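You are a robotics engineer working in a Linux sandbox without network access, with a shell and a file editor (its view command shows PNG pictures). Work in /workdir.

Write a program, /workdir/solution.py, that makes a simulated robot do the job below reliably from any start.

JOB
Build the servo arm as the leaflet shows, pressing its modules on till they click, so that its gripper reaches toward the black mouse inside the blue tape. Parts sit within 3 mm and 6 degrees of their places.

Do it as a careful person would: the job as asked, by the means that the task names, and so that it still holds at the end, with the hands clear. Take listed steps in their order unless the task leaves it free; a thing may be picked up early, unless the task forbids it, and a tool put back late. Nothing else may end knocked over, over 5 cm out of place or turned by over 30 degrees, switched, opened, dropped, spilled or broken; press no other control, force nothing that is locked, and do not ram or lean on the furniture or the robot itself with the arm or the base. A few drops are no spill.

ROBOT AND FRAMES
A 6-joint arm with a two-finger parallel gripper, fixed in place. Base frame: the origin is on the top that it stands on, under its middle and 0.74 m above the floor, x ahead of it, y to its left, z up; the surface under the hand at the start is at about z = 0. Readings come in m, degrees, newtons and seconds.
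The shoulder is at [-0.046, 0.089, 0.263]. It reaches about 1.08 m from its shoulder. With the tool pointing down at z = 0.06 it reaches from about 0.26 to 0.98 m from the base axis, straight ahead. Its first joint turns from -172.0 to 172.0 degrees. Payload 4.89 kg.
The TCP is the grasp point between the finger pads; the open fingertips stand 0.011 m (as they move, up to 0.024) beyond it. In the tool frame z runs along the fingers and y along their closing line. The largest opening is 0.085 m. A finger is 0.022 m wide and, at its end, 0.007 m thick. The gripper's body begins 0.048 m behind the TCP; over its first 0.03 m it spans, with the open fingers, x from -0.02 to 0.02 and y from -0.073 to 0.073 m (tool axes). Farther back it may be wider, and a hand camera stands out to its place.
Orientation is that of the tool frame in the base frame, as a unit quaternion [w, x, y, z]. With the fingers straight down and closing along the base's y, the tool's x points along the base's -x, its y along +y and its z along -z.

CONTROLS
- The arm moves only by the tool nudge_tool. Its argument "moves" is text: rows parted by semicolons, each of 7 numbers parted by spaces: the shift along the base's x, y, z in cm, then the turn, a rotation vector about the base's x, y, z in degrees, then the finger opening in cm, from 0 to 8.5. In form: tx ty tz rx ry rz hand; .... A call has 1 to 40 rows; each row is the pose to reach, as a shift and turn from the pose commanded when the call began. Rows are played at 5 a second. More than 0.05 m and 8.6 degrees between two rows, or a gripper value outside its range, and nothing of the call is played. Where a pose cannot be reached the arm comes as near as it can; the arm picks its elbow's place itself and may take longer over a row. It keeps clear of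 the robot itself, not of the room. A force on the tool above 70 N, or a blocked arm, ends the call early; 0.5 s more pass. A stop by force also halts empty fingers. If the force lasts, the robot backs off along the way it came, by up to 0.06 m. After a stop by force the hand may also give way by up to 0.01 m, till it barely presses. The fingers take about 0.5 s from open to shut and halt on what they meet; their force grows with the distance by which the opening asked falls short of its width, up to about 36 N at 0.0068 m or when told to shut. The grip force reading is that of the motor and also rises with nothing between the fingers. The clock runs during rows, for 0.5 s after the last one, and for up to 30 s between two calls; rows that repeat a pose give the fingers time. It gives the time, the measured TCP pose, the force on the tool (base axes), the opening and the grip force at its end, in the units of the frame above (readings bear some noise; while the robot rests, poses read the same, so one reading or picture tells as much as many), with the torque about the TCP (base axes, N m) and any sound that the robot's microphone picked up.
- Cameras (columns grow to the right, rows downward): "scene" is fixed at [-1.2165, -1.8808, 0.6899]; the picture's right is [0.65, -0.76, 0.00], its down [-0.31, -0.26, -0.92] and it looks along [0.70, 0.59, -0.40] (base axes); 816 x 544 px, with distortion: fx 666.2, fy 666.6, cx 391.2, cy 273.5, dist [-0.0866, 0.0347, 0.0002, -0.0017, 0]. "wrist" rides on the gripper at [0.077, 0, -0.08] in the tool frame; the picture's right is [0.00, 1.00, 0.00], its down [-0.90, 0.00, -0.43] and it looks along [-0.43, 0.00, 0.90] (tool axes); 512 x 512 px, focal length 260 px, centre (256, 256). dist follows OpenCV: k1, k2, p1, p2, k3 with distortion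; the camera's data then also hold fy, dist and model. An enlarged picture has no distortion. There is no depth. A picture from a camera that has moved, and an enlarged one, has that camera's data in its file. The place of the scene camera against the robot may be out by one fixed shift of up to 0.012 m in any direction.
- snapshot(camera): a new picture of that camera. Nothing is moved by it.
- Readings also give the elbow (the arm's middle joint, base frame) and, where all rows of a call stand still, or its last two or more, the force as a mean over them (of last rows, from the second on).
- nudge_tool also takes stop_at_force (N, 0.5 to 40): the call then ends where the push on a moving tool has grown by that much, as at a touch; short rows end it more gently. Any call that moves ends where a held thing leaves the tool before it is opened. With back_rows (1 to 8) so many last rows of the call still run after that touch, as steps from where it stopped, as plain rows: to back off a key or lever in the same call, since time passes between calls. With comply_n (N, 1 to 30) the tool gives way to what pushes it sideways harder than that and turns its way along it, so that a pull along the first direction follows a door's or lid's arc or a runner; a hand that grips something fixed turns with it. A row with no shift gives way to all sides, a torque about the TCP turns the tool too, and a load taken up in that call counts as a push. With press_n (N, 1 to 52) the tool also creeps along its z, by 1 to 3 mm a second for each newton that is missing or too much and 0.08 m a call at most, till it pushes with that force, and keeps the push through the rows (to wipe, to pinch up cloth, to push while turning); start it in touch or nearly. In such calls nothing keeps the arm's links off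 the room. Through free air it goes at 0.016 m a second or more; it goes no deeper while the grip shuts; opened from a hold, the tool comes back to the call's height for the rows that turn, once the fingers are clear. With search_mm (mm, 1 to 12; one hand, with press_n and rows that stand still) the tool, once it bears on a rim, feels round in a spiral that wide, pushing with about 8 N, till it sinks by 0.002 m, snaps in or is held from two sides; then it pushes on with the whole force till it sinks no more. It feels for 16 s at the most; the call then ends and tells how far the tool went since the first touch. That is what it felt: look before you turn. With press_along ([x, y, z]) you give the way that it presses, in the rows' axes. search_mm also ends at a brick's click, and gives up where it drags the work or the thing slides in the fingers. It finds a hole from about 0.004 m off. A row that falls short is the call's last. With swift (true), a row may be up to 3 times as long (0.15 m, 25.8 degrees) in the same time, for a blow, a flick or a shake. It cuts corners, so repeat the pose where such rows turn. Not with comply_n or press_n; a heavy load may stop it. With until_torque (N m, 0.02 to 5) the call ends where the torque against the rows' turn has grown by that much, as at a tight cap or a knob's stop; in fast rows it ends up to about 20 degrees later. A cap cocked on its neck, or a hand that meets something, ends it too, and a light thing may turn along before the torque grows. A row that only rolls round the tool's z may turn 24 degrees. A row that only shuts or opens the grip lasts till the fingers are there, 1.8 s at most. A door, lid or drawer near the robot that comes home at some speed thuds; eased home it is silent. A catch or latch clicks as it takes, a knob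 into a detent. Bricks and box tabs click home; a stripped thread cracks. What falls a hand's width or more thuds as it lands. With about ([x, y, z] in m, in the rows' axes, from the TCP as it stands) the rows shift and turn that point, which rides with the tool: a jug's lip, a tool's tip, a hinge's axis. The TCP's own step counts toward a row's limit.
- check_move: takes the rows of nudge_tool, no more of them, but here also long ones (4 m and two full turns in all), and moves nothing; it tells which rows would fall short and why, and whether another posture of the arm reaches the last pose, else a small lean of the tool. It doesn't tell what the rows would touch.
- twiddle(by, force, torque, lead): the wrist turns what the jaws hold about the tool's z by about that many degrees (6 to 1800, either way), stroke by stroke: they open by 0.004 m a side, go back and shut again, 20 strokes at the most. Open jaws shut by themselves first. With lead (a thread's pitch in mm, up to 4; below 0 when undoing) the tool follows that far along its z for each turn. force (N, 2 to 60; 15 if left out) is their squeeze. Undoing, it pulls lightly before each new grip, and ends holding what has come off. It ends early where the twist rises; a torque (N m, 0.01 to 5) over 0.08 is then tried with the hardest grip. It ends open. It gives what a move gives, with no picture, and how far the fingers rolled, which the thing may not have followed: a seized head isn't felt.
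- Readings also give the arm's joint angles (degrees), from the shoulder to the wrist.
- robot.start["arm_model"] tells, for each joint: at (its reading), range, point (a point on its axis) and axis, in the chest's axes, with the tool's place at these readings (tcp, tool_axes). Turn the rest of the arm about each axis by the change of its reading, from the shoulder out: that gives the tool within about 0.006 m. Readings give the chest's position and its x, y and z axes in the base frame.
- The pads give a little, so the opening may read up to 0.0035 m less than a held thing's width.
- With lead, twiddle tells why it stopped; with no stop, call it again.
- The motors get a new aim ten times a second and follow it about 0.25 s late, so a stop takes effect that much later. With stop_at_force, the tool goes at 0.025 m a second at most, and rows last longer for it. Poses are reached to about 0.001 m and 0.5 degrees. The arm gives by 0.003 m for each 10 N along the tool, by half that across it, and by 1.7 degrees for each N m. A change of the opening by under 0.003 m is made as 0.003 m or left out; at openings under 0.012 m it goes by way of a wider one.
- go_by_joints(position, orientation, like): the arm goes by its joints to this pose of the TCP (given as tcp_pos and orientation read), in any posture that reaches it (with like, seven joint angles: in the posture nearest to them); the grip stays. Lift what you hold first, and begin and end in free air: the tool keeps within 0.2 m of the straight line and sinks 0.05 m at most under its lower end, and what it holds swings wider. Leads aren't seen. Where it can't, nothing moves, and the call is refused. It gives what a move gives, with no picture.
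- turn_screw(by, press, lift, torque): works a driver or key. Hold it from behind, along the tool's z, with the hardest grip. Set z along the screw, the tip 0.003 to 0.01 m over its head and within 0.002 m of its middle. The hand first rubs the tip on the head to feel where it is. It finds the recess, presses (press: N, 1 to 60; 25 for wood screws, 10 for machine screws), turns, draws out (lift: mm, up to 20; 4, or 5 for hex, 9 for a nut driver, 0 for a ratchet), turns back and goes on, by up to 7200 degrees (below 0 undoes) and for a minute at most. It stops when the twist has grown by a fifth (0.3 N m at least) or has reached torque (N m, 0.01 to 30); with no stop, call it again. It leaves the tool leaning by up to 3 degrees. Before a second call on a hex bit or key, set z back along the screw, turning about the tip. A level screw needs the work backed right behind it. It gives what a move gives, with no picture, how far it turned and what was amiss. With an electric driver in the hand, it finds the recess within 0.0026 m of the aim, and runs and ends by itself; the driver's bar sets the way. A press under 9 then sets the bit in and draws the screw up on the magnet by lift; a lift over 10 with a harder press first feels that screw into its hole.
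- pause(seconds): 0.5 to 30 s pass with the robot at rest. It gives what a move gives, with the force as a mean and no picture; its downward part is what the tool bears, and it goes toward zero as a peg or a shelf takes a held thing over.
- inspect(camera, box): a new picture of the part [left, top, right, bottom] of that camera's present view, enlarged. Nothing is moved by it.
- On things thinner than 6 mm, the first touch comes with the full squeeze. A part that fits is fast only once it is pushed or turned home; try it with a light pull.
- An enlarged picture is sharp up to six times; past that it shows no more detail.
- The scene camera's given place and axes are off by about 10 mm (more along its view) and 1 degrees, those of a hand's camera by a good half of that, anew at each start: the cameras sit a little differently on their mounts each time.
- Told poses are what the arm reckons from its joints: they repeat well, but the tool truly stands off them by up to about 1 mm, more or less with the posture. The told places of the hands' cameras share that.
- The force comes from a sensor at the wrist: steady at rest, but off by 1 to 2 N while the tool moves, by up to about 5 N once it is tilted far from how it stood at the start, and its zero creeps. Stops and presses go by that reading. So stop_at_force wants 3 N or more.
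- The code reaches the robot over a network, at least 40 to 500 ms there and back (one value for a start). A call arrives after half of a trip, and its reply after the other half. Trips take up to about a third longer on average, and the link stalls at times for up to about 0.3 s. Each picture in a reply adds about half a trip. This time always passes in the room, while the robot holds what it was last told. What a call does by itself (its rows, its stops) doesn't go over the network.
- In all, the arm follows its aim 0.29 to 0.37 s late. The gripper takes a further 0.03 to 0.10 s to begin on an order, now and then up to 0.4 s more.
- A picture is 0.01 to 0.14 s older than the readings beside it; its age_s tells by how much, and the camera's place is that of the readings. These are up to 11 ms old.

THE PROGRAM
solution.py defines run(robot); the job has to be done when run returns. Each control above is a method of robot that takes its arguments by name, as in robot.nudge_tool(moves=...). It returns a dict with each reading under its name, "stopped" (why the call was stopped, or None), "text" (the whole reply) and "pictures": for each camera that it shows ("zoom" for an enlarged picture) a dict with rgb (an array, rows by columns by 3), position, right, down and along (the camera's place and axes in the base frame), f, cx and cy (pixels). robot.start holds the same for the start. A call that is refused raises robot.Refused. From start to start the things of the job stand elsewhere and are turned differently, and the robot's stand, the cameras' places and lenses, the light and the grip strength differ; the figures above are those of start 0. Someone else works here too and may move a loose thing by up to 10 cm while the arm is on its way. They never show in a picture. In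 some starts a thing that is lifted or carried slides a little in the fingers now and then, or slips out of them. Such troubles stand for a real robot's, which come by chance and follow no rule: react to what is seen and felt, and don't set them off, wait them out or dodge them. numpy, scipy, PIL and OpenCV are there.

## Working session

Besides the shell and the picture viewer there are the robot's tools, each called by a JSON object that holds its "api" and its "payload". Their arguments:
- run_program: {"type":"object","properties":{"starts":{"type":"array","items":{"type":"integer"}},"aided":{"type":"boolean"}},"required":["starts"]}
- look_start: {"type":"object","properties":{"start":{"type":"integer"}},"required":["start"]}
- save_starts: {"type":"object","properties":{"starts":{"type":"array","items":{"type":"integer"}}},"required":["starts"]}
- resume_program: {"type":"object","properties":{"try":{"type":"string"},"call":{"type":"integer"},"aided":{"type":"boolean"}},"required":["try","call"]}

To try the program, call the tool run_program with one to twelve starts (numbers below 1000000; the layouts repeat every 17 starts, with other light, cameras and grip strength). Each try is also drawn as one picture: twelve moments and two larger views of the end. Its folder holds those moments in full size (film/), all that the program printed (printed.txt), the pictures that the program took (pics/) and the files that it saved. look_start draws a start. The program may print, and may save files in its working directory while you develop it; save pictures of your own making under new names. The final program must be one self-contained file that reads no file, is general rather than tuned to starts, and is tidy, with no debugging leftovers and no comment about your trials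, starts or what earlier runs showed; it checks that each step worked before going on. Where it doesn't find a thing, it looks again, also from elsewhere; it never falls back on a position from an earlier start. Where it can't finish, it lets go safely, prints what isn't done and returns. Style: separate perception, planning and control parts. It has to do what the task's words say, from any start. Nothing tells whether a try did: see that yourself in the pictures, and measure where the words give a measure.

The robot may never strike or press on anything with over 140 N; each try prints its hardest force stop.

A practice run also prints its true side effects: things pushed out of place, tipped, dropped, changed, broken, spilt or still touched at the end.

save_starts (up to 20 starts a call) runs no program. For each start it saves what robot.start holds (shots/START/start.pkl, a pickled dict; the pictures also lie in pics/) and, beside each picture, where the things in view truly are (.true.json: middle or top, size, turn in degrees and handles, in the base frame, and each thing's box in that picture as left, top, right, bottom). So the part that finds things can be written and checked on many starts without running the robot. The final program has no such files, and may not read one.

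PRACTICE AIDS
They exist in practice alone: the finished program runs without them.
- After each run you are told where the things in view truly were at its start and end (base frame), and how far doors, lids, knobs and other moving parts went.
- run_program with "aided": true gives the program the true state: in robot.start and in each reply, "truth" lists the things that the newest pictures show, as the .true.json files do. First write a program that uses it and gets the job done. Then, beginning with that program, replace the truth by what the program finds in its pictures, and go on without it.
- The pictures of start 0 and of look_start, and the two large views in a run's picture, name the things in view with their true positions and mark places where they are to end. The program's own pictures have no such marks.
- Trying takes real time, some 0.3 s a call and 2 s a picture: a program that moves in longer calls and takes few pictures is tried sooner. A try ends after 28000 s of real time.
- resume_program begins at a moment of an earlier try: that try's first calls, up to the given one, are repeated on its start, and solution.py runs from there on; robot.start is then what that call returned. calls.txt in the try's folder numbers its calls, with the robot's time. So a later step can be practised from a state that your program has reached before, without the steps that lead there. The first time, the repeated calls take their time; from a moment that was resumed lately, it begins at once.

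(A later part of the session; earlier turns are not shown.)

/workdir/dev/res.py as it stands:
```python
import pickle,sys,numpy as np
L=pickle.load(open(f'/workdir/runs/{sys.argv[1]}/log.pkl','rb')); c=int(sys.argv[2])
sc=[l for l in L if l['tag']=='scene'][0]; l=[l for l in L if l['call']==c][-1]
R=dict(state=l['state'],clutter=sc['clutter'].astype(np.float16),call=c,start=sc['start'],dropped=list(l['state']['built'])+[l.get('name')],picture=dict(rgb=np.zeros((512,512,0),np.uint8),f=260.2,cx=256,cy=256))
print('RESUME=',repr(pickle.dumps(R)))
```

```bash
cd /workdir && ls && wc -l src/*.py && cat mk.sh && cat dev/hooks.py
```

```text
dev
layouts.txt
mk.sh
pics
runs
shots
solution.py
src
start0
   279 src/10_geometry.py
   158 src/20_kit.py
   254 src/30_edges.py
   265 src/35_search.py
   209 src/37_survey.py
   634 src/40_planning.py
   139 src/50_control.py
   460 src/60_job.py
  2398 total
cd /workdir
case $1 in
 final) cat src/[1-6]*.py > solution.py;;
 survey) (cat src/[1-6]*.py dev/hooks.py; echo "SURVEY_ONLY=True") > solution.py;;
 drop) (cat src/[1-6]*.py dev/hooks.py; echo "DROP=$2") > solution.py;;
 resume) (cat src/[1-6]*.py dev/hooks.py; python dev/res.py $2 $3; echo "DROP=${4:-0}") > solution.py;;
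 *) cat src/[1-6]*.py dev/hooks.py > solution.py;;
esac
python -c "import solution"


import pickle as _pickle, sys as _sys, traceback as _tb, time as _time, random as _random
np.set_printoptions(suppress=True,precision=2,linewidth=200)
_NAMES={'arm battery':'battery','black mouse':'mouse','servo controller':'controller','red stop button':'stop button','blue elbow servo':'elbow servo','forearm tube':'forearm','small gripper':'gripper','white camera':'camera'}
_LOG=[]; _TR={}; _S={'calls':0,'b':None,'t':0,'stop':None}; _TXT=[]; _DROPPED=set()
def _state(b):
    s=b.scene
    return dict(table=s.table,board=s.board,wall=s.wall,ground=s.ground,loose=dict(s.loose),built=dict(s.built),fix=[('L' if a is LEAFLET else 'S',p) for a,p in s.fixtures],mount=b.arm.lens.mount,colour=b.arm.lens.table,barred=list(s.barred),unsure=set(b.unsure),
                load=None if b.load is None else (b.load.name,b.load.width,b.load.hold),in_hand=None if getattr(b,'in_hand',None) is None else (b.in_hand.place.copy(),b.in_hand.support))
def _say(*a): _TXT.append(' '.join([f"[{_S['calls']} {_S['t']:.0f}s]"]+[str(x) for x in a]))
_print=print
def print(*a):
    _say('PRINT',*a)
    if not str(a[0]).startswith('Trying'): _print(*a)
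_view=Arm.view
def _v(self,*a,**k):
    v=_view(self,*a,**k); f=_sys._getframe(1)
    _LOG.append(dict(tag=f.f_code.co_name,up=f.f_back.f_code.co_name,name=f.f_locals.get('name') or getattr(f.f_locals.get('load'),'name',None) or f.f_back.f_locals.get('name'),jpg=cv2.imencode('.jpg',v.rgb,[1,97,cv2.IMWRITE_JPEG_SAMPLING_FACTOR,cv2.IMWRITE_JPEG_SAMPLING_FACTOR_444])[1],f=v.focal,c=v.centre+0.5,tool=v.tool,w=v.opening,call=_S['calls'],state=_state(_S['b']),truth=dict(_TR),fresh=_S.get('fresh')))
    return v
Arm.view=_v
def _wrapf(name,fmt):
    f=globals()[name]
    def g(*a,**k):
        t=_time.process_time(); r=f(*a,**k); m=fmt(a,r)
        if m: _say('  ',name,m,'(%.1fs)'%(_time.process_time()-t))
        return r
    globals()[name]=g
def _pn(part): return [n for n,p in PARTS.items() if p is part or p.shape is part][0]
def _d(a,b): return f'{(b-a)[:3,3]} {turn_of(b[:3,:3]@a[:3,:3].T)}'
def _tilt(p): return np.degrees(np.arccos(np.clip(p[2,2],-1,1)))
def _at(n,p): return f'{apply(p,PARTS[n].shape.middle).round(0)} tilt {_tilt(p):.0f} up {p[2,:3]}'
def _true(n): return f"TRUE {(np.array(_TR[n]['centre'])*1000).round(0)} tilt {_TR[n].get('tilt')}"+('' if n in _S.get('fresh',[]) else ' (stale)') if n in _TR else ''
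_wrapf('examine',lambda a,r:f'{_pn(a[0])} {r[0]:.2f} {_d(a[1],r[1])}')
_wrapf('seek',lambda a,r:f'{_pn(a[0])} '+'; '.join(f'{m:.2f} {_at(_pn(a[0]),p)}' for m,p in r)+' '+_true(_pn(a[0])))
_wrapf('study',lambda a,r:f'{_pn(a[0])} {r[0]:.2f} {_at(_pn(a[0]),r[1])} {len(a[2])} views '+_true(_pn(a[0])))
_wrapf('slide_in_hand',lambda a,r:'None' if r is None else '' if np.allclose(r,np.eye(4)) else f'{apply(r,apply(a[1].place,a[0].middle))-apply(a[1].place,a[0].middle)} {turn_of(r)}')
_wrapf('refit_board',lambda a,r:f'{r.support} {_d(a[1],r.place)}')
_wrapf('fit_mate',lambda a,r:f'{r.support} {_d(a[1],r.place)}')
_wrapf('blocker',lambda a,r:f'{a[2]} {r}')
_wrapf('calibrate',lambda a,r:f'{r.support} {r.place[:3,3]} {turn_of(r.place)} mount {a[0].mount[:3,3]}')
_wrapf('recognise',lambda a,r:f'{len(a[1])} spots, missing {[n for n in a[0] if n not in r]}')
_wrapf('plan_remedy',lambda a,r:f'{a[2]} '+('None' if r is None else f'w {r[0].load.width:.0f} lean {180-_tilt(r[0].tool):.0f}/{180-_tilt(r[1][0]@inverse(r[0].load.hold)):.0f} tip {angle_between(r[1][0][2,:3],r[1][1][2,:3]):.0f} room {r[0].room:.1f} from {_at(a[2],a[1].loose[a[2]])} to {_at(a[2],r[1][1])}'))
def _wrapm(cls,name):
    f=getattr(cls,name)
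    def g(self,*a,**k):
        _say(name,*[x for x in a if isinstance(x,str)])
        if name=='advance': _LOG.append(dict(tag='advance',name=a[0],state=_state(self),call=_S['calls'],truth=dict(_TR)))
        return f(self,*a,**k)
    setattr(cls,name,g)
for _n in ('advance','find_again','recover','set_aside','push_home','put_down','withdraw','review'): _wrapm(Builder,_n)
_sv=Builder.survey
def _survey(self):
    _sv(self); _LOG.append(dict(tag='scene',state=_state(self),clutter=self.scene.clutter,truth=dict(_TR),call=_S['calls'],start={k:v for k,v in self.arm.robot.start.items() if k!='pictures'})); _say('surveyed',len(self.scene.clutter))
    if globals().get('SURVEY_ONLY'): raise SystemExit
Builder.survey=_survey
_init=Builder.__init__
def _i(self,robot): _S['b']=self; _init(self,robot)
Builder.__init__=_i
_play=Arm.play
def _p(self,tools,opening=None,**k):
    b=_S['b']; f=_sys._getframe(1)
    if globals().get('DROP') and b.load and b.load.name not in _DROPPED and f.f_code.co_name=='follow' and f.f_back.f_code.co_name=='go':
        _DROPPED.add(b.load.name)
        if _RND.random()<DROP:
            i=_RND.randrange(1,len(tools)); tools=tools[:i+2]
            self.opening=0; rows=self.rows(tools).split('; '); w=min(8.5,b.load.width/10+1.5)
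            rows=[r if j<i-1 else r.rsplit(' ',1)[0]+f' {w:.2f}' for j,r in enumerate(rows+[rows[-1]]*2)][-40:]
            self.note(self.robot.nudge_tool(moves='; '.join(rows))); self.aim=self.tool; self.opening=w*10
            _say('DROP',b.load.name,'at',self.tool[:3,3]); raise Trouble('test drop')
    try: r=_play(self,tools,opening,**k)
    except Trouble: _say('SLIP',b.load and b.load.name,self.tool[:3,3]); raise
    if opening==0 and f.f_code.co_name=='fingers' and 'load' in f.f_back.f_locals and abs(self.width-f.f_back.f_locals['load'].width)>1.5: _say('      width',round(self.width,1),round(f.f_back.f_locals['load'].width,1))
    while f and 'end' not in f.f_locals: f=f.f_back
    extra=[l for l in r['text'].split('\n') if not any(l.startswith(x) for x in ('mean f','time_s','tcp_pos','orient','ft_','width','grip_f','joint','elbow','chest'))]
    if extra or 'press_n' in k or (k and f): _say('     ',k,'h %.1f'%(self.tool[2,3]-f.f_locals['end'][2,3]) if f else '',(self.tool-f.f_locals['end'])[:2,3] if f else self.tool[:3,3],'F',self.force,'Tz',self.torque[2],'w %.1f'%self.width,[e.split(';')[0].replace('the force on the tool changed by as much as was asked','touch')[:150] for e in extra])
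    return r
Arm.play=_p
_run=run
def run(robot):
    global _RND; _RND=_random.Random(str(robot.start['tcp_pos'])+str(robot.start['pictures']['wrist']['rgb'].sum()))
    def wrap_(name):
        f=getattr(robot,name)
        def g(**k):
            r=f(**k); _S['calls']+=1; _S['t']=r.get('time_s',_S['t'])
            if name in ('snapshot','inspect'):
                _S['fresh']=[]
                for o in r.get('truth',[]) or []:
                    n=_NAMES.get(o['name'],o['name']); b=_S['b']; _S['fresh'].append(n)
                    if n in _TR and (n in PARTS or 'board' in n or 'stand' in n) and _S.get('last')!=n and np.linalg.norm(np.subtract(o['centre'],_TR[n]['centre']))>0.0025 and not (b.load and b.load.name==n): _say('   TRUTH moved',n,_TR[n]['centre'],'->',o['centre'],o['yaw'],o.get('tilt'))
                    _TR[n]=o
                if _S['b'].load: _S['last']=_S['b'].load.name
            return r
        setattr(robot,name,g)
    for n in ('nudge_tool','snapshot','inspect','check_move','pause'): wrap_(n)
    try:
        if globals().get('RESUME'):
            R=_pickle.loads(RESUME); robot.start.setdefault('pictures',{}); robot.start['pictures']['wrist']=robot.snapshot(camera='wrist')['pictures']['wrist'] if 0 else R['picture']
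            b=Builder(robot); st=R['state']; b.arm.lens.mount=st['mount']; b.arm.lens.table=st['colour']; _S['calls']=R['call']; _DROPPED.update(R['dropped']); b.kinematics=Kinematics(R['start'])
            b.scene=Scene(st['table'],st['board'],st['wall'],st['ground'],dict(st['loose']),dict(st['built']),[(LEAFLET if k=='L' else STAND,p) for k,p in st['fix']],R['clutter']); b.unsure=set(st['unsure']); b.arm.opening=b.arm.width
            _LOG.append(dict(tag='scene',state=_state(b),clutter=b.scene.clutter,truth={},call=R['call'],start=R['start']))
            b.build(); b.withdraw(); print('left',[n for n in PARTS if n not in b.scene.built])
        else: _run(robot)
    except SystemExit: pass
    except Exception: print(_tb.format_exc())
    finally:
        _say('end cpu',round(_time.process_time())); _pickle.dump(_LOG,open('log.pkl','wb')); open('log.txt','w').write('\n'.join(_TXT)+'\n')
        _print('drops',sum('DROP' in t for t in _TXT),'slips',sum('SLIP' in t for t in _TXT),'other retries',sum('Trying' in t and 'test drop' not in t and 'slipped' not in t for t in _TXT))
```

```bash
cd /workdir && cat src/10_geometry.py src/20_kit.py
```

```text
"""Builds the servo arm kit on its base board, in the order of its leaflet.

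Lengths are in mm and angles in degrees; poses are 4 x 4 matrices in the robot's base frame.
The file has five parts: geometry, the kit's description, perception, planning and control.
"""
import collections
import functools
import itertools
import re
from dataclasses import dataclass, field, replace

import cv2
import numpy as np
from scipy import fft, ndimage
from scipy.spatial import ConvexHull, KDTree
from scipy.spatial.transform import Rotation


# ======================================================================================
# Geometry
# ======================================================================================

def score(option):
    """The number that leads a tuple, to sort options by."""
    return option[0]


def turn(vector):
    """Rotation matrix of a rotation vector."""
    return cv2.Rodrigues(np.radians(np.asarray(vector, float)))[0]


def turn_of(matrix):
    """Rotation vector of a rotation matrix, or of a pose."""
    return Rotation.from_matrix(matrix[:3, :3]).as_rotvec(degrees=True)


def pose(place=(0, 0, 0), rotation=None, yaw=0.0):
    result = np.eye(4)
    result[:3, :3] = turn((0, 0, yaw)) if rotation is None else rotation
    result[:3, 3] = place
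    return result


def small_pose(six):
    """Pose from a shift and a rotation vector."""
    return pose(six[:3], turn(six[3:]))


def inverse(frame):
    return pose(-frame[:3, :3].T @ frame[:3, 3], frame[:3, :3].T)


def apply(frame, points):
    return np.asarray(points, float) @ frame[:3, :3].T + frame[:3, 3]


def shifted(frame, shift):
    return pose(frame[:3, 3] + shift, frame[:3, :3])


def yaw_of(frame):
    return np.degrees(np.arctan2(frame[1, 0], frame[0, 0]))


def heading(angle):
    return np.array([np.cos(np.radians(angle)), np.sin(np.radians(angle)), 0.0])


def wrap(angle, period=360.0):
    return (angle + period / 2) % period - period / 2


def unit(vector):
    vector = np.asarray(vector, float)
    return vector / (np.linalg.norm(vector, axis=-1, keepdims=True) + 1e-12)


def difference(first, second):
    """Distance and angle between two poses."""
    step = inverse(first) @ second
    return np.linalg.norm(step[:3, 3]), np.linalg.norm(turn_of(step))


def is_near(first, second, shift, angle):
    return bool(np.less(difference(first, second), (shift, angle)).all())


class Solid:
    """A convex piece of one material: the hull of some points."""

    def __init__(self, material, points):
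        points = np.asarray(points, float)
        hull = ConvexHull(points)
        _, first, face = np.unique(np.round(hull.equations, 5) + 0.0, axis=0,
                                   return_index=True, return_inverse=True)
        self.material = material
        self.points = points[hull.vertices]
        self.planes = hull.equations[first]
        self.low, self.high = points.min(0), points.max(0)
        ends, sides = [], []
        for index, (corners, neighbours) in enumerate(zip(hull.simplices, hull.neighbors)):
            for k, other in enumerate(neighbours):
                if other > index and face[other] != face[index]:
                    ends.append(points[np.delete(corners, k)])
                    sides.append((face[index], face[other]))
        self.edges, self.sides = np.array(ends), np.array(sides)

    def depth(self, origin, rays):
        """How far each ray goes till it meets the solid; infinite where it misses."""
        slope = rays @ self.planes[:, :3].T
        slope[np.abs(slope) < 1e-9] = 1e-9
        reach = -(self.planes[:, :3] @ origin + self.planes[:, 3]) / slope
        enter = np.where(slope < 0, reach, -np.inf).max(1)
        leave = np.where(slope > 0, reach, np.inf).min(1)
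        return np.where((enter < leave) & (enter > 0), enter, np.inf)

    def gap(self, points):
        """Distance of points from the solid, never too large; below zero inside it."""
        outside = np.maximum(self.low - points, points - self.high)
        to_box = np.linalg.norm(np.maximum(outside, 0), axis=1) + np.minimum(outside.max(1), 0)
        return np.maximum(to_box, (points @ self.planes[:, :3].T + self.planes[:, 3]).max(1))


def span(extent):
    """A pair of bounds; a single number is a width about zero."""
    return (-extent / 2, extent / 2) if np.isscalar(extent) else extent


def box(material, x, y, z, bevel=0.0):
    """A block, with all its edges cut back by the bevel."""
    bounds = np.array([span(x), span(y), span(z)], float)
    points = []
    for axis in range(3 if bevel else 1):
        cut = bounds + np.where(np.arange(3) == axis, 0, bevel)[:, None] * [1, -1]
        points += itertools.product(*cut)
    return Solid(material, points)


def peg(x, y, wide, long, foot, height=9.0):
    """A white peg with a chamfered top."""
    rings = ((0, foot), (0, foot + height - 1.2), (1.2, foot + height))
    return Solid('white', [(x + i * (wide / 2 - cut), y + j * (long / 2 - cut), z)
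                           for cut, z in rings for i in (-1, 1) for j in (-1, 1)])


def round_solid(material, centre, profile, axis=2, sides=32):
    """A turned piece; the profile lists (radius, place along the axis)."""
    angles = np.arange(sides) * 2 * np.pi / sides
    order = {0: [2, 0, 1], 1: [0, 2, 1], 2: [0, 1, 2]}[axis]
    points = [(centre[0] + radius * np.cos(a), centre[1] + radius * np.sin(a), along)
              for radius, along in profile for a in angles]
    return Solid(material, np.array(points)[:, order])


def cylinder(material, centre, radius, along, axis=2, sides=32):
    return round_solid(material, centre, [(radius, end) for end in span(along)], axis, sides)


class Shape:
    """A rigid thing made of solids. The words on its top are (text, span in x, span in y)."""

    def __init__(self, *solids, words=()):
        self.solids, self.words = solids, words
        self.points = np.concatenate([solid.points for solid in solids])
        self.low, self.high = self.points.min(0), self.points.max(0)
        self.middle = (self.low + self.high) / 2
        self.radius = np.linalg.norm(self.points - self.middle, axis=1).max()
        self.corners = self.points[ConvexHull(self.points).vertices]
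        self.bounds = np.array([(solid.low, solid.high) for solid in solids])

    def centroid(self):
        volumes = [ConvexHull(solid.points).volume for solid in self.solids]
        return np.average([solid.points.mean(0) for solid in self.solids], axis=0, weights=volumes)

    def back_to_front(self, eye):
        """The solids' numbers, in an order in which none hides a later one from an eye."""
        low, high = self.bounds[:, None, 0], self.bounds[:, None, 1]
        apart = high <= self.bounds[:, 0] + 0.05
        hides = (apart & (eye < high)).any(2) | (apart.transpose(1, 0, 2) & (eye > low)).any(2)
        hides = hides & ~hides.T
        left, order = list(range(len(self.solids))), []
        while left:
            order.append(left.pop(int(hides[np.ix_(left, left)].sum(1).argmin())))
        return order

    def cast(self, origin, rays):
        """Depth and number of the first solid on each ray; the number is -1 on a miss."""
        depths = np.array([solid.depth(origin, rays) for solid in self.solids])
        nearest = depths.min(0)
        return nearest, np.where(np.isfinite(nearest), depths.argmin(0), -1)

    def gap(self, points):
        return np.min([solid.gap(points) for solid in self.solids], axis=0)


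@functools.cache
def surface(shape):
    """Points spread over a shape's surface."""
    spacing = float(np.clip(shape.radius / 16, 3.5, 14))
    clouds = []
    for solid in shape.solids:
        for first, second in solid.edges:
            clouds.append(np.linspace(first, second, 2 + int(np.linalg.norm(second - first) / spacing)))
        lines = [np.linspace(a, b, 2 + int((b - a) / spacing)) for a, b in zip(solid.low, solid.high)]
        grid = np.stack(np.meshgrid(*lines), -1).reshape(-1, 3)
        gaps = solid.gap(grid)
        clouds.append(grid[(gaps < 0.01) & (gaps > -0.9 * spacing)])
    cloud = np.concatenate(clouds)
    return cloud[np.unique(np.round(cloud / (spacing / 2)), axis=0, return_index=True)[1]]


def directions(count):
    """Unit vectors spread evenly over the sphere."""
    heights = 1 - (2 * np.arange(count) + 1) / count
    return np.array([np.sqrt(1 - z ** 2) * heading(137.508 * k) + (0, 0, z) for k, z in enumerate(heights)])


def angle_between(first, second):
    return np.degrees(np.arccos(np.clip((first * second).sum(-1), -1, 1)))


def settle(shape, ups):
    """Lets a shape topple from some attitudes till it rests; each is given as the way up in the shape's frame."""
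    arms, drift = shape.centroid - shape.corners, np.zeros_like(ups)
    for step in np.r_[np.full(220, 0.03), np.geomspace(0.03, 0.001, 80)]:
        arm = arms[(ups @ arms.T).argmax(1)]
        drift = 0.85 * drift + unit(arm - ups * (arm * ups).sum(1, keepdims=True))
        ups = unit(ups - step * unit(drift))
    return ups


def laid(shape, up):
    """The pose of a shape on a table with one of its directions up, and its middle over the origin."""
    lay = Rotation.align_vectors([(0, 0, 1)], [up])[0].as_matrix()
    return pose((*-(lay @ shape.middle)[:2], -(shape.corners @ lay[2]).min()), lay)


def unlike(ups, period, apart):
    """Thins directions out, counting those as the same that a turn by the period brings together."""
    spins, kept = np.array([turn((0, 0, angle)) for angle in np.arange(0, 360, period)]), []
    for up in ups:
        if all(angle_between(spins @ up, other).min() > apart for other in kept):
            kept.append(up)
    return kept


@functools.cache
def rests(shape, period=360.0):
    """The poses in which a shape is likely to lie on a table; upright comes first."""
    ends = settle(shape, directions(600))
    shares = (ends @ ends.T > 0.99).mean(1)
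    likely = [ends[k] for k in np.argsort(-shares) if shares[k] > 0.012]
    return [laid(shape, up) for up in unlike([np.array([0, 0, 1.0])] + likely, period, 20)]


@functools.cache
def topples(shape):
    """Attitudes in which a shape may be let go, and those in which it then surely comes to rest, as ways up."""
    ups = directions(1500)
    ends = settle(shape, ups)
    sure = ((ups @ ups.T < 0.99) | (ends @ ends.T > 0.9)).all(1) & (angle_between(ups, ends) < 62)
    flat = np.array(unlike(np.r_[[(0, 0, 1.0)], ends[sure]], 360, 5))
    return np.r_[flat, ups[sure]], np.r_[flat, flat[(ends[sure] @ flat.T).argmax(1)]]


def toppled(shape, place, up):
    """The pose of a shape that has tipped over its lowest corner till one of its directions is up."""
    corners = apply(place, shape.corners)
    pivot = pose(corners[corners[:, 2].argmin()])
    tip = Rotation.align_vectors([(0, 0, 1)], [place[:3, :3] @ up])[0].as_matrix()
    tipped = pivot @ pose(rotation=tip) @ inverse(pivot) @ place
    return shifted(tipped, (0, 0, pivot[2, 3] - foot(shape, tipped)[2]))


def foot(shape, place):
    """The point under a shape's middle, at the height of its lowest corner."""
    return np.r_[apply(place, shape.middle)[:2], apply(place, shape.corners)[:, 2].min()]


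# ======================================================================================
# The kit, the things round it and the robot's hand
# ======================================================================================

@dataclass(frozen=True)
class Pinch:
    """A place where a part is held to be pressed home, in the part's own frame."""
    closing: tuple          # the line along which the fingers close
    point: tuple            # midway between the two faces that they meet
    width: float
    depth: float            # how far the fingertips reach past the point


@dataclass(frozen=True)
class Part:
    """A loose part. Its frame lies in its underside, with the axes of the board when built in."""
    shape: Shape
    seat: tuple             # where its frame goes, in the board's frame
    mate: tuple             # the middle of its socket or plug, in its own frame; it is pressed over this
    travel: float           # how far it slides on from the first touch till it is home
    period: float           # the least turn after which it looks and fits the same
    pinches: tuple
    clicks: bool = True
    round_piece: tuple = ()         # axis and diameter of a piece that can be held from all round
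    keyed_unseen: bool = False      # its socket has corners that do not show from above


X, Y, Z = (1, 0, 0), (0, 1, 0), (0, 0, 1)
DECK = 13.7                 # the board's top over the table
FOOT = DECK + 2.3           # the floor of the tray and of the base servo's pocket
COLUMN = (75.0, 35.0)       # the axis of the arm on the board


def socket(x, y, wide):
    """The mouth of a square socket in a part's underside."""
    return box('socket', (x - wide / 2, x + wide / 2), (y - wide / 2, y + wide / 2), (-0.04, 0))


def joint_servo(body, label):
    return Shape(box('black', 30, 32, (0, 12.5)), box(body, (-9, 29.8), 33.6, (12.5, 32.3), 0.6),
                 box(label, (12.3, 28.2), 26, (32.3, 32.4)), box('metal', 22, 41.5, (35, 38)),
                 box('metal', 16, (18.3, 20.7), (14, 35)), box('metal', 16, (-20.7, -18.3), (14, 35)),
                 peg(0, 0, 12, 18, 38, 10))


def gripper_jaw(side):
    bend = [(x, side * (y + t), z) for x in (-8, 8) for t in (0, 2.5) for y, z in ((14, 66), (25, 36))]
    return (box('metal', 16, sorted((14 * side, 16.5 * side)), (66, 96)), Solid('metal', bend),
            box('metal', 16, sorted((25 * side, 27.5 * side)), (16, 36)),
            box('tan', 17.5, sorted((23.5 * side, 28.5 * side)), (0, 16)))


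def mouse_shape():
    stations = [(-46, 6, 8), (-44, 13, 11), (-39, 19.5, 16), (-31, 23.3, 21.5), (-21, 24.7, 26.5),
                (-6, 24.3, 30.7), (7, 25.3, 32), (19, 26, 31), (30, 23.8, 27.3), (38, 19, 21.5),
                (44, 11.5, 13), (46, 5, 8)]
    angles = np.radians([0, 25, 50, 72])
    rings = [[(x, side * half * np.cos(a), z) for side in (-1, 1) for a, z in
              [(0, 0)] + [(a, high * (0.4 + 0.61 * np.sin(a))) for a in angles]]
             for x, half, high in stations]
    return Shape(Solid('gloss', np.concatenate(rings[:6])), Solid('gloss', np.concatenate(rings[5:])),
                 cylinder('wheel', (-28, 20.5), 7, 6, axis=1, sides=12))


PARTS = {
    'battery': Part(
        Shape(box('blue', 49.5, 33.5, (0, 25.5), 1.2),
              words=(('Pagorin', (-16.2, 16.2), (-0.7, 7.6)), ('6 V', (-6.5, 6.6), (-8.7, -2.3)))),
        (-5, -48, FOOT), (0, 0, 0), 10, 180, (Pinch(Y, (0, 0, 19), 34, 6), Pinch(X, (0, 0, 19), 50, 6)), clicks=False),
    'mouse': Part(
        mouse_shape(), (-85, 35, DECK), (0, 0, 0), 0, 360, (Pinch(Y, (4, 0, 12), 51, 8),), clicks=False),
    'stop button': Part(
        Shape(cylinder('yellow', (0, 0), 14.9, (0, 14.5)), cylinder('black', (0, 0), 8, (14.5, 19), sides=12),
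              round_solid('red', (0, 0), [(13, 19), (13, 23.2), (9, 25.2), (3, 26.3)])),
        (-85, -48, DECK + 3), (0, 0, 0), 10, 15, (Pinch(X, (0, 0, 9), 30, 6),), round_piece=(Z, 30), keyed_unseen=True),
    'controller': Part(
        Shape(box('black', 60, 46, (0, 12)), box('green', 59.4, 45.4, (12, 13)),
              box('blue', (15, 27), (2, 19), (13, 23)), box('black', (-8, 4), 12, (13, 14.7)),
              cylinder('black', (20, -12), 4, (13, 23), sides=12), box('metal', (-30, -21), (-16, -8), (13, 17)),
              *[box('black', (x - 3.7, x + 3.7), (13, 20.5), (13, 16.5)) for x in (-22, -12, -2, 8)]),
        (78, -48, DECK + 3), (-2, 0, 0), 10, 360, (Pinch(Y, (0, 0, 8), 46, 5.5), Pinch(X, (0, 0, 8), 60, 5.5))),
    'base servo': Part(
        Shape(box('black', 39.6, 19.6, (0, 36), 0.6), box('black', (-26.6, -19.8), 18, (24.5, 27)),
              box('black', (19.8, 26.6), 18, (24.5, 27)), cylinder('black', (10, 0), 7.5, (36, 38), sides=16),
              peg(10, 0, 8, 8, 38, 9.5), box('red', (-16, -2), 14.6, (36, 36.1)),
              box('red', 26, (-9.9, -9.8), (27.5, 35))),
        (COLUMN[0] - 10, COLUMN[1], FOOT), (-6, 0, 0), 21.5, 360,
        (Pinch(Y, (0, 0, 31), 20, 4.5), Pinch(X, (0, 0, 32), 40, 3))),
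    'turntable': Part(
        Shape(cylinder('black', (0, 0), 28, (0, 13)), peg(0, 0, 12, 18, 13, 10)),
        (*COLUMN, FOOT + 38), (0, 0, 0), 9.5, 180,
        tuple(Pinch(tuple(heading(angle)), (0, 0, 7), 56, 5) for angle in range(0, 180, 15)), round_piece=(Z, 56)),
    'shoulder servo': Part(
        joint_servo('black', 'red'), (*COLUMN, FOOT + 51), (0, 0, 0), 10, 360, (Pinch(Y, (0, 0, 31), 41.5, 5),)),
    'upper arm link': Part(
        Shape(box('black', 26, 32, (0, 13)), box('black', 24, (13, 16), (13, 60)),
              box('black', 24, (-16, -13), (13, 60)), box('black', 26, 32, (60, 68)), peg(0, 0, 12, 18, 68, 10),
              cylinder('metal', (0, 37), 2.5, 26, axis=1, sides=12)),
        (*COLUMN, FOOT + 89), (0, 0, 0), 10, 180, (Pinch(Y, (0, 0, 52), 32, 9), Pinch(X, (0, 0, 62), 26, 10))),
    'elbow servo': Part(
        joint_servo('blue', 'black'), (*COLUMN, FOOT + 157), (0, 0, 0), 10, 360, (Pinch(Y, (0, 0, 31), 41.5, 5),)),
    'forearm': Part(
        Shape(box('black', (-83, -59.2), 27.8, (0, 15)), peg(-71, 0, 12, 18, 15, 10),
              cylinder('metal', (0, 7.5), 6, (-59.2, 25.2), axis=0, sides=16),
              box('black', (25.2, 83), 27.8, (0, 15)), peg(69, 0, 12, 12, 15, 10)),
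        (COLUMN[0] - 39, COLUMN[1], FOOT + 195), (39, 0, 0), 10, 360, (Pinch(Y, (39, 0, 8), 28, 5.5),),
        round_piece=(X, 12)),
    'counterweight': Part(
        Shape(box('shaded steel', 28, 28, (0, 15.6)), box('steel', 28, 28, (15.6, 15.7)), socket(0, 0, 12.5),
              words=(('90', (-7.9, 0.8), (-2, 3.5)), ('g', (3.8, 7.9), (-3.7, 2.3)))),
        (COLUMN[0] + 30, COLUMN[1], FOOT + 210), (0, 0, 0), 10, 90, (Pinch(Y, (0, 0, 9), 28, 6.5),)),
    'wrist servo': Part(
        Shape(box('black', (13, 37), 27.8, (43, 56)), box('black', (-11, 13), 27.8, (48, 56)),
              peg(3, 0, 8, 8, 56, 9.5), box('black', 19.8, 33.8, (4.5, 47), 0.6),
              box('metal', (-37, 9), 23.6, (0, 4)), peg(-25, 0, 12, 18, 4, 10)),
        (-60, COLUMN[1], FOOT + 167), (25, 0, 43), 10, 360, (Pinch(Y, (25, 0, 50), 28, 5),)),
    'gripper': Part(
        Shape(box('black', 22, 28, (85, 98)), box('blue', 12.3, 23, (98, 119), 0.6), *gripper_jaw(1), *gripper_jaw(-1)),
        (-85, COLUMN[1], FOOT + 86), (0, 0, 85), 10, 180, (Pinch(Y, (0, 0, 111), 23, 7.5),)),
    'camera': Part(
        Shape(box('white', (-6, 12), 24, (0, 25.7)), cylinder('black', (0, 17.3), 6.7, (-12, -6), axis=0, sides=16),
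              socket(3, 0, 8.5)),
        (-60.8, COLUMN[1], FOOT + 223), (3, 0, 0), 9.5, 360, (Pinch(Y, (3, 0, 14), 24, 8),)),
}

BOARD = Shape(
    box('wood', 280, 170, (DECK - 12, DECK), 0.5), cylinder('black', COLUMN, 42, (DECK, DECK + 23.3)),
    *[box('tape', x, y, (DECK, DECK + 0.1)) for x, y in (((-138, -32), (-4, 4)), ((-138, -32), (66, 74)),
                                                         ((-138, -130), (4, 66)), ((-40, -32), (4, 66)))],
    box('black', (-98.9, -71.1), (-61.9, -34.1), (DECK, DECK + 2.5)), peg(-85, -48, 12.2, 12.2, DECK + 2.5, 10.3),
    box('black', (64.1, 91.9), (-61.9, -34.1), (DECK, DECK + 2.5)), peg(78, -48, 12.2, 18.2, DECK + 2.5, 10.3),
    box('black', (-33.5, 23.5), (-68.5, -27.5), (DECK, DECK + 11.8)))

STAND = Shape(box('wood', 60, 40, (0, 8.5)), box('wood', 18, 24.5, (8.5, 87)), cylinder('wood', (0, 0), 5, (87, 93), sides=12))

LEAFLET = Shape(Solid('paper', [(x, y, z) for x in (-210, 210) for y, z in ((-96, 0), (96, 0), (45, 265))]))

DOWNWARD = np.diag([-1.0, 1.0, -1.0])
TOLD_MOUNT = pose((77, 0, -80), turn((0, -25.5, 0)) @ turn((0, 0, 90)))
FULL_OPENING = 85.0


def tip_reach(opening):
    """How far the fingertips stand beyond the TCP."""
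    return float(np.interp(opening, [0, 12, 25, 40, 55, 70, 85.3], [24.0, 24.5, 24.0, 22.5, 19.9, 16.4, 10.9]))


def hand_boxes(opening):
    """The hand as boxes (low corner, high corner) in the tool's frame; the two pads come first."""
    half, tip = opening / 2, tip_reach(opening)
    finger = [(11, half, half + 7.5, tip - 38, tip), (8, half + 7.5, half + 14, tip - 45, tip - 5),
              (20, half + 1, half + 32, tip - 60, tip - 38)]
    boxes = [((-x, min(s * y0, s * y1), z0), (x, max(s * y0, s * y1), z1)) for x, y0, y1, z0, z1 in finger for s in (-1, 1)]
    links = max(68, half + 32)
    boxes += [((-20, -links, -95), (20, links, tip - 60)), ((-57, -40, -160), (40, 40, -70)), ((35, -22, -135), (108, 22, -68))]
    return np.array(boxes, float)
```

```bash
cd /workdir && cat src/40_planning.py | head -330
```

```text
# ======================================================================================
# Planning
# ======================================================================================

HOVER = 60.0                # how far before a grasp the hand stops to look
STANDING = 0.9995           # the cosine of the tilt up to which a part counts as upright


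class Kinematics:
    """The arm's joint angles and links for a tool pose, with the elbow up and the wrist down."""

    def __init__(self, start):
        model = start['arm_model']
        points, axes = np.array(model['point']) * 1000, np.array(model['axis'])
        side = axes[1]
        self.shoulder = np.array(start['chest position']) * 1000 + points[0]
        self.offset = (points[6] - points[0]) @ side
        self.upper, self.fore = (np.linalg.norm(np.cross(points[b] - points[a], side)) for a, b in ((1, 3), (3, 4)))
        self.wrist = abs((points[6] - points[4]) @ axes[5])
        self.hand = (np.array(model['tcp']) * 1000 - points[5]) @ axes[6]
        self.limits = np.delete(np.array(model['range']), 2, axis=0) + [3, -3]
        self.limits[1, 0] = -13         # the elbow stays out of the space behind the robot
        self.limits[2] = (9, 157)
        self.limits[4] = (25, 155)

    def solve(self, tool):
        """Joint angles and the links as (end, end, radius); None where the pose is out of reach."""
        along = tool[:3, 2]
        centre = tool[:3, 3] - self.hand * along
        x, y, _ = centre - self.shoulder
        if np.hypot(x, y) < self.offset + 12:
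            return None
        swing = np.degrees(np.arctan2(y, x) - np.arcsin(self.offset / np.hypot(x, y)))
        ahead, side = heading(swing), heading(swing + 90)
        stub = unit(np.array([-along[2] * side[1], along[2] * side[0], along[0] * side[1] - along[1] * side[0]]))
        knuckle = centre - self.wrist * stub
        out, up = (knuckle - self.shoulder) @ ahead, knuckle[2] - self.shoulder[2]
        cosine = (out ** 2 + up ** 2 - self.upper ** 2 - self.fore ** 2) / (2 * self.upper * self.fore)
        if abs(cosine) > 1:
            return None
        bend = np.arccos(cosine)
        lean = np.arctan2(out, up) - np.arctan2(self.fore * np.sin(bend), self.upper + self.fore * cosine)
        pitch = lean + bend - np.arctan2(-stub[2], stub @ ahead)
        roll = np.arctan2(tool[:3, 1] @ stub, -tool[:3, 0] @ stub)
        joints = np.r_[swing, np.degrees([lean, bend, pitch, np.arccos(np.clip(along @ side, -1, 1)), roll])]
        if (joints < self.limits[:, 0]).any() or (joints > self.limits[:, 1]).any():
            return None
        elbow = self.shoulder + self.upper * (ahead * np.sin(lean) + np.array(Z) * np.cos(lean))
        aside = self.offset * side
        links = [(self.shoulder + aside, elbow + aside, 62), (elbow, elbow + aside, 62), (elbow, knuckle - aside, 50),
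                 (knuckle - aside - 20 * side, knuckle, 46), (knuckle - 25 * stub, centre, 44),
                 (centre - 25 * along, centre + 90 * along, 44)]
        return joints, links

    def reaches(self, tool):
        return self.solve(tool) is not None

    def roll(self, tool):
        return self.solve(tool)[0][5]

    def bearing(self, point):
        return np.degrees(np.arctan2(point[1] - self.shoulder[1], point[0] - self.shoulder[0]))

    def coordinates(self, tool):
        """Bearing, radius, height, lean (x, y) and yaw; the yaw follows the last joint's winding."""
        x, y, _ = tool[:3, 3] - self.shoulder
        along = tool[:3, 2]
        lean = unit([along[1], -along[0], 0]) * np.degrees(np.arccos(np.clip(-along[2], -1, 1)))
        bearing, yaw = np.degrees(np.arctan2(y, x)), yaw_of(turn(-lean) @ tool[:3, :3] @ DOWNWARD)
        solved = self.solve(tool)
        wound = solved[0][0] - solved[0][5] if solved else bearing
        return np.array([bearing, np.hypot(x, y), tool[2, 3], lean[0], lean[1], wound + wrap(yaw - wound)])

    def tool_at(self, values):
        bearing, radius, height, lean_x, lean_y, yaw = values
        place = np.r_[self.shoulder[:2] + radius * heading(bearing)[:2], height]
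        return pose(place, turn((lean_x, lean_y, 0)) @ turn((0, 0, yaw)) @ DOWNWARD)


@dataclass
class Scene:
    """What the robot knows of the table."""
    table: float                                    # the height below which nothing may go
    board: np.ndarray = None
    wall: np.ndarray = None                         # a frame whose y axis points out of the free space
    ground: np.ndarray = None                       # the sides of a region that surely is table
    loose: dict = field(default_factory=dict)       # name of a part: its pose
    built: dict = field(default_factory=dict)       # name of a part: its pose on the board
    fixtures: list = field(default_factory=list)    # (shape, pose)
    clutter: np.ndarray = field(default_factory=lambda: np.zeros((0, 3)))
    barred: list = field(default_factory=list)      # poses of the tool that it could not get to

    def structure(self):
        """The board and the parts on it as (shape, pose) in the board's frame."""
        return [(BOARD, np.eye(4))] + [(PARTS[name].shape, place) for name, place in self.built.items()]

    def assembly(self):
        """The same as one shape."""
        return Shape(*[Solid(solid.material, apply(place, solid.points))
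                       for shape, place in self.structure() for solid in shape.solids])

    def things(self, without=None):
        """All known things as (shape, pose)."""
        found = [(PARTS[name].shape, place) for name, place in self.loose.items() if name != without] + self.fixtures
        if self.board is not None:
            found += [(shape, self.board @ place) for shape, place in self.structure()]
        return found

    def around(self, point, distance, without=None):
        """The known things that come within about a distance of a point, seen from above."""
        return [(shape, place) for shape, place in self.things(without)
                if np.linalg.norm((apply(place, shape.middle) - point)[:2]) < distance + shape.radius]

    def floors(self, spot, reach):
        """The levels near a spot on which a dropped part may lie, as (middle, reach)."""
        tops = collections.defaultdict(list)
        for solid in self.assembly().solids:
            corners = apply(self.board, solid.points)
            if np.linalg.norm((corners - spot)[:, :2], axis=1).min() < reach or not tops:
                tops[round((solid.high[2] - DECK) / 14)].append(corners)
        found = [(np.r_[spot[:2], self.table], reach)]
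        for level, corners in tops.items():
            low, high = (pick(np.concatenate(corners), 0)[:2] for pick in (np.min, np.max))
            low, high = np.maximum(low - 15, spot[:2] - reach), np.minimum(high + 15, spot[:2] + reach)
            if (low < high).all():
                found.append((np.r_[(low + high) / 2, self.table + DECK + 14 * level], (high - low).max() / 2))
        return found

    def levels(self, point):
        """The heights of the table, and of the board if it lies near a point."""
        over_board = (np.abs(apply(inverse(self.board), point)[:2]) < BOARD.high[:2] + 20).all()
        return [self.table] + [self.table + DECK] * int(over_board)

    def cloud(self, without=None):
        return np.concatenate([apply(place, surface(shape)) for shape, place in self.things(without)] + [self.clutter])

    def before(self, name):
        """The scene as it will be when it is a part's turn."""
        done = list(PARTS)[:list(PARTS).index(name)]
        return replace(self, built={**{other: pose(PARTS[other].seat) for other in done}, **self.built},
                       loose={other: place for other, place in self.loose.items() if other not in done})

    def enclose(self):
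        """Bounds the free space by the leaflets' backs, and takes what lies between the known things for table."""
        corners = np.concatenate([apply(place, shape.corners) for shape, place in self.things()])
        self.wall = self.board @ pose((0, max(apply(inverse(self.board), corners)[:, 1].max(), 380), 0))
        feet = np.concatenate([apply(place, shape.corners) for shape, place in self.things() if shape is not LEAFLET])
        self.ground = ConvexHull(feet[:, :2]).equations

    def note(self, name, place):
        """Takes in where a part was found; what was taken for clutter there is that part."""
        self.loose[name] = place
        lifted = np.c_[self.clutter[:, :2], np.full(len(self.clutter), apply(place, PARTS[name].shape.middle)[2])]
        self.clutter = self.clutter[PARTS[name].shape.gap(apply(inverse(place), lifted)) > 16]

    def in_the_way(self, name):
        """The loose parts that lie where a part is to go."""
        seated = [(PARTS[name].shape, self.board @ pose(PARTS[name].seat))]
        return [other for other, place in self.loose.items()
                if other != name and overlaps(PARTS[other].shape, place, seated, -4.0)]

    def bars(self, tool):
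        return any(is_near(tool, other, 12, 8) for other in self.barred)


def box_gaps(boxes, points):
    """The least distance from each box to some points."""
    if not len(points):
        return np.full(len(boxes), np.inf)
    outside = np.maximum(boxes[:, None, 0] - points, points - boxes[:, None, 1])
    return (np.sqrt((np.maximum(outside, 0) ** 2).sum(2)) + np.minimum(outside.max(2), 0)).min(1)


def distances_to_line(points, first, second):
    share = np.clip((points - first) @ (second - first) / ((second - first) ** 2).sum(), 0, 1)
    return np.linalg.norm(points - first - share[:, None] * (second - first), axis=1)


CORNERS = np.array(list(itertools.product((0, 1), repeat=3)))


def box_corners(boxes, frame):
    return apply(frame, boxes[:, CORNERS, np.arange(3)])


def lowest(boxes, frame):
    return box_corners(boxes, frame)[..., 2].min()


@dataclass
class Load:
    """A part in the fingers."""
    name: str
    width: float            # between the pads
    hold: np.ndarray        # the part's pose in the tool's frame

    @property
    def shape(self):
        return PARTS[self.name].shape


class Space:
    """Tells how far the hand, its load and the arm keep from the things on the table."""

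    def __init__(self, kinematics, scene, without=None):
        self.kinematics, self.scene, self.table = kinematics, scene, scene.table
        cloud = scene.cloud(without)
        self.points = cloud[cloud[:, 0].argsort()]
        self.columns = self.points.T.copy()
        tall = cloud[cloud[:, 2] > 45]
        self.tall = tall[np.unique(np.round(tall / 10), axis=0, return_index=True)[1]]

    def near(self, boxes, frame, within):
        """The least gap between some boxes and the things, counted up to a limit."""
        bounds = np.array([boxes[:, 0].min(0) - within, boxes[:, 1].max(0) + within])
        corners = box_corners(bounds[None], frame)[0]
        low, high = corners.min(0), corners.max(0)
        slab = slice(*np.searchsorted(self.columns[0], (low[0], high[0])))
        _, y, z = self.columns[:, slab]
        local = (self.points[slab][(y > low[1]) & (y < high[1]) & (z > low[2]) & (z < high[2])] - frame[:3, 3]) @ frame[:3, :3]
        return min(box_gaps(boxes, local[((local > bounds[0]) & (local < bounds[1])).all(1)]).min(), within)

    def room(self, tool, opening, load=None, within=30.0):
        """The least gap, counted up to a limit; below zero where the pose is blocked or out of reach."""
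        solved = self.kinematics.solve(tool)
        if solved is None:
            return -100.0
        boxes = hand_boxes(opening)
        if lowest(boxes[:2], tool) < self.table + 1.2:
            return -100.0
        gap = min(self.near(boxes[:6], tool, within), self.near(boxes[6:], tool, within),
                  lowest(boxes[4:], tool) - self.table)
        if self.scene.wall is not None:
            gap = min(gap, -box_corners(boxes, inverse(self.scene.wall) @ tool)[..., 1].max())
        for first, second, radius in solved[1][2:]:
            gap = min(gap, min(first[2], second[2]) - radius - self.table)
        for first, second, radius in solved[1]:
            if len(self.tall) and min(first[2], second[2]) - radius - within < self.tall[:, 2].max():
                gap = min(gap, distances_to_line(self.tall, first, second).min() - radius - 6)
        if load is not None:
            place = tool @ load.hold
            gap = min(gap, self.near(load.shape.bounds, place, within), foot(load.shape, place)[2] - self.table)
        return gap

    def sees(self, eye, spot):
        """Whether nothing tall stands between an eye and a spot."""
        return not len(self.tall) or distances_to_line(self.tall, spot + 40 * unit(eye - spot), eye).min() > 18

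    def room_along(self, tools, opening, load=None, needed=-99.0):
        least = np.inf
        for tool in tools:
            least = min(least, self.room(tool, opening, load))
            if least < needed:
                break
        return least


def straight(first, second, spacing=20.0):
    """Poses on the straight way between two poses, without the first."""
    shift, spin = second[:3, 3] - first[:3, 3], turn_of(second[:3, :3] @ first[:3, :3].T)
    count = int(max(np.linalg.norm(shift) / spacing, np.linalg.norm(spin) / 6)) + 1
    return [pose(first[:3, 3] + shift * k / count, turn(spin * k / count) @ first[:3, :3]) for k in range(1, count + 1)]


def arc(kinematics, first, second, height):
    """Poses that rise to a height, swing over and sink again; lower where the reach demands it."""
    start, goal = kinematics.coordinates(first), kinematics.coordinates(second)
    change = goal - start
    length = np.hypot(np.radians(change[0]) * max(start[1], goal[1]), change[1])
    count = int(max(length / 22, (abs(change[5]) + np.hypot(*change[3:5])) / 6)) + 1
    corners = []
    for share in np.linspace(0, 1, count + 1):
        values = start + share * change
        for level in np.r_[np.arange(height, min(start[2], goal[2]), -12.0), values[2]]:
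            tool = kinematics.tool_at(np.r_[values[:2], level, values[3:]])
            if kinematics.reaches(tool):
                corners.append(tool)
                break
        else:
            return None
    corners = [first] + corners + [second]
    return [tool for a, b in zip(corners, corners[1:]) if max(difference(a, b)) > 0.01 for tool in straight(a, b, 25)] or [second]


def arcs(space, first, second, opening, load=None, cruise=0.0, margin=22.0):
    """Ways between two poses: those that keep a margin, the lowest first, and then the roomiest of the others."""
    ends = min(space.room(first, opening, load), space.room(second, opening, load))
    needed = min(margin, ends - 1.5)
    least, tight = min(3.0, needed - 1), []
    for height in max(first[2, 3], second[2, 3], cruise) + np.array([0, 25, 50, 80, 115, 150, 200, 260, 330]):
        tools = arc(space.kinematics, first, second, height)
        if tools is None:
            continue
        between = [tool for tool in tools if min(np.linalg.norm((tool - end)[:2, 3]) for end in (first, second)) > 35]
        room = space.room_along(tools, opening, load, least)
        if room >= needed and space.room_along(between, opening, load, margin) >= margin:
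            yield tools
        elif room > least:
            tight.append((room - height / 100, tools))
    yield from (tools for _, tools in sorted(tight, key=score, reverse=True))


def way_out(space, tool, opening, load):
    """Poses that lead from a pose to one from which the hand can rise, if something overhangs it."""
    needed = min(space.room(tool, opening, load), 10) - 1.5
    for distance in (0, 40, 80, 130):
        options = []
        for angle in range(0, 360, 30 if distance else 360):
            way = straight(tool, shifted(tool, distance * (heading(angle) + (0, 0, 0.15))), 10)
            above = [shifted(way[-1], (0, 0, rise)) for rise in range(20, 240, 20)]
            above = list(itertools.takewhile(space.kinematics.reaches, above))
            room = space.room_along(way + above, opening, load, needed)
            if room >= needed:
                options.append((room + space.room(way[-1], opening, load), way))
        if options:
            return max(options, key=score)[1]
    return [tool]


def routes(space, first, second, opening, load=None, cruise=0.0):
    """Ways between two poses: arcs from one to the other, or else arcs that begin and end a little aside."""
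    direct = arcs(space, first, second, opening, load, cruise)
    best = next(direct, None)
    if best is not None:
        yield best
        yield from direct
    else:
        out, back = (way_out(space, end, opening, load) for end in (first, second))
```

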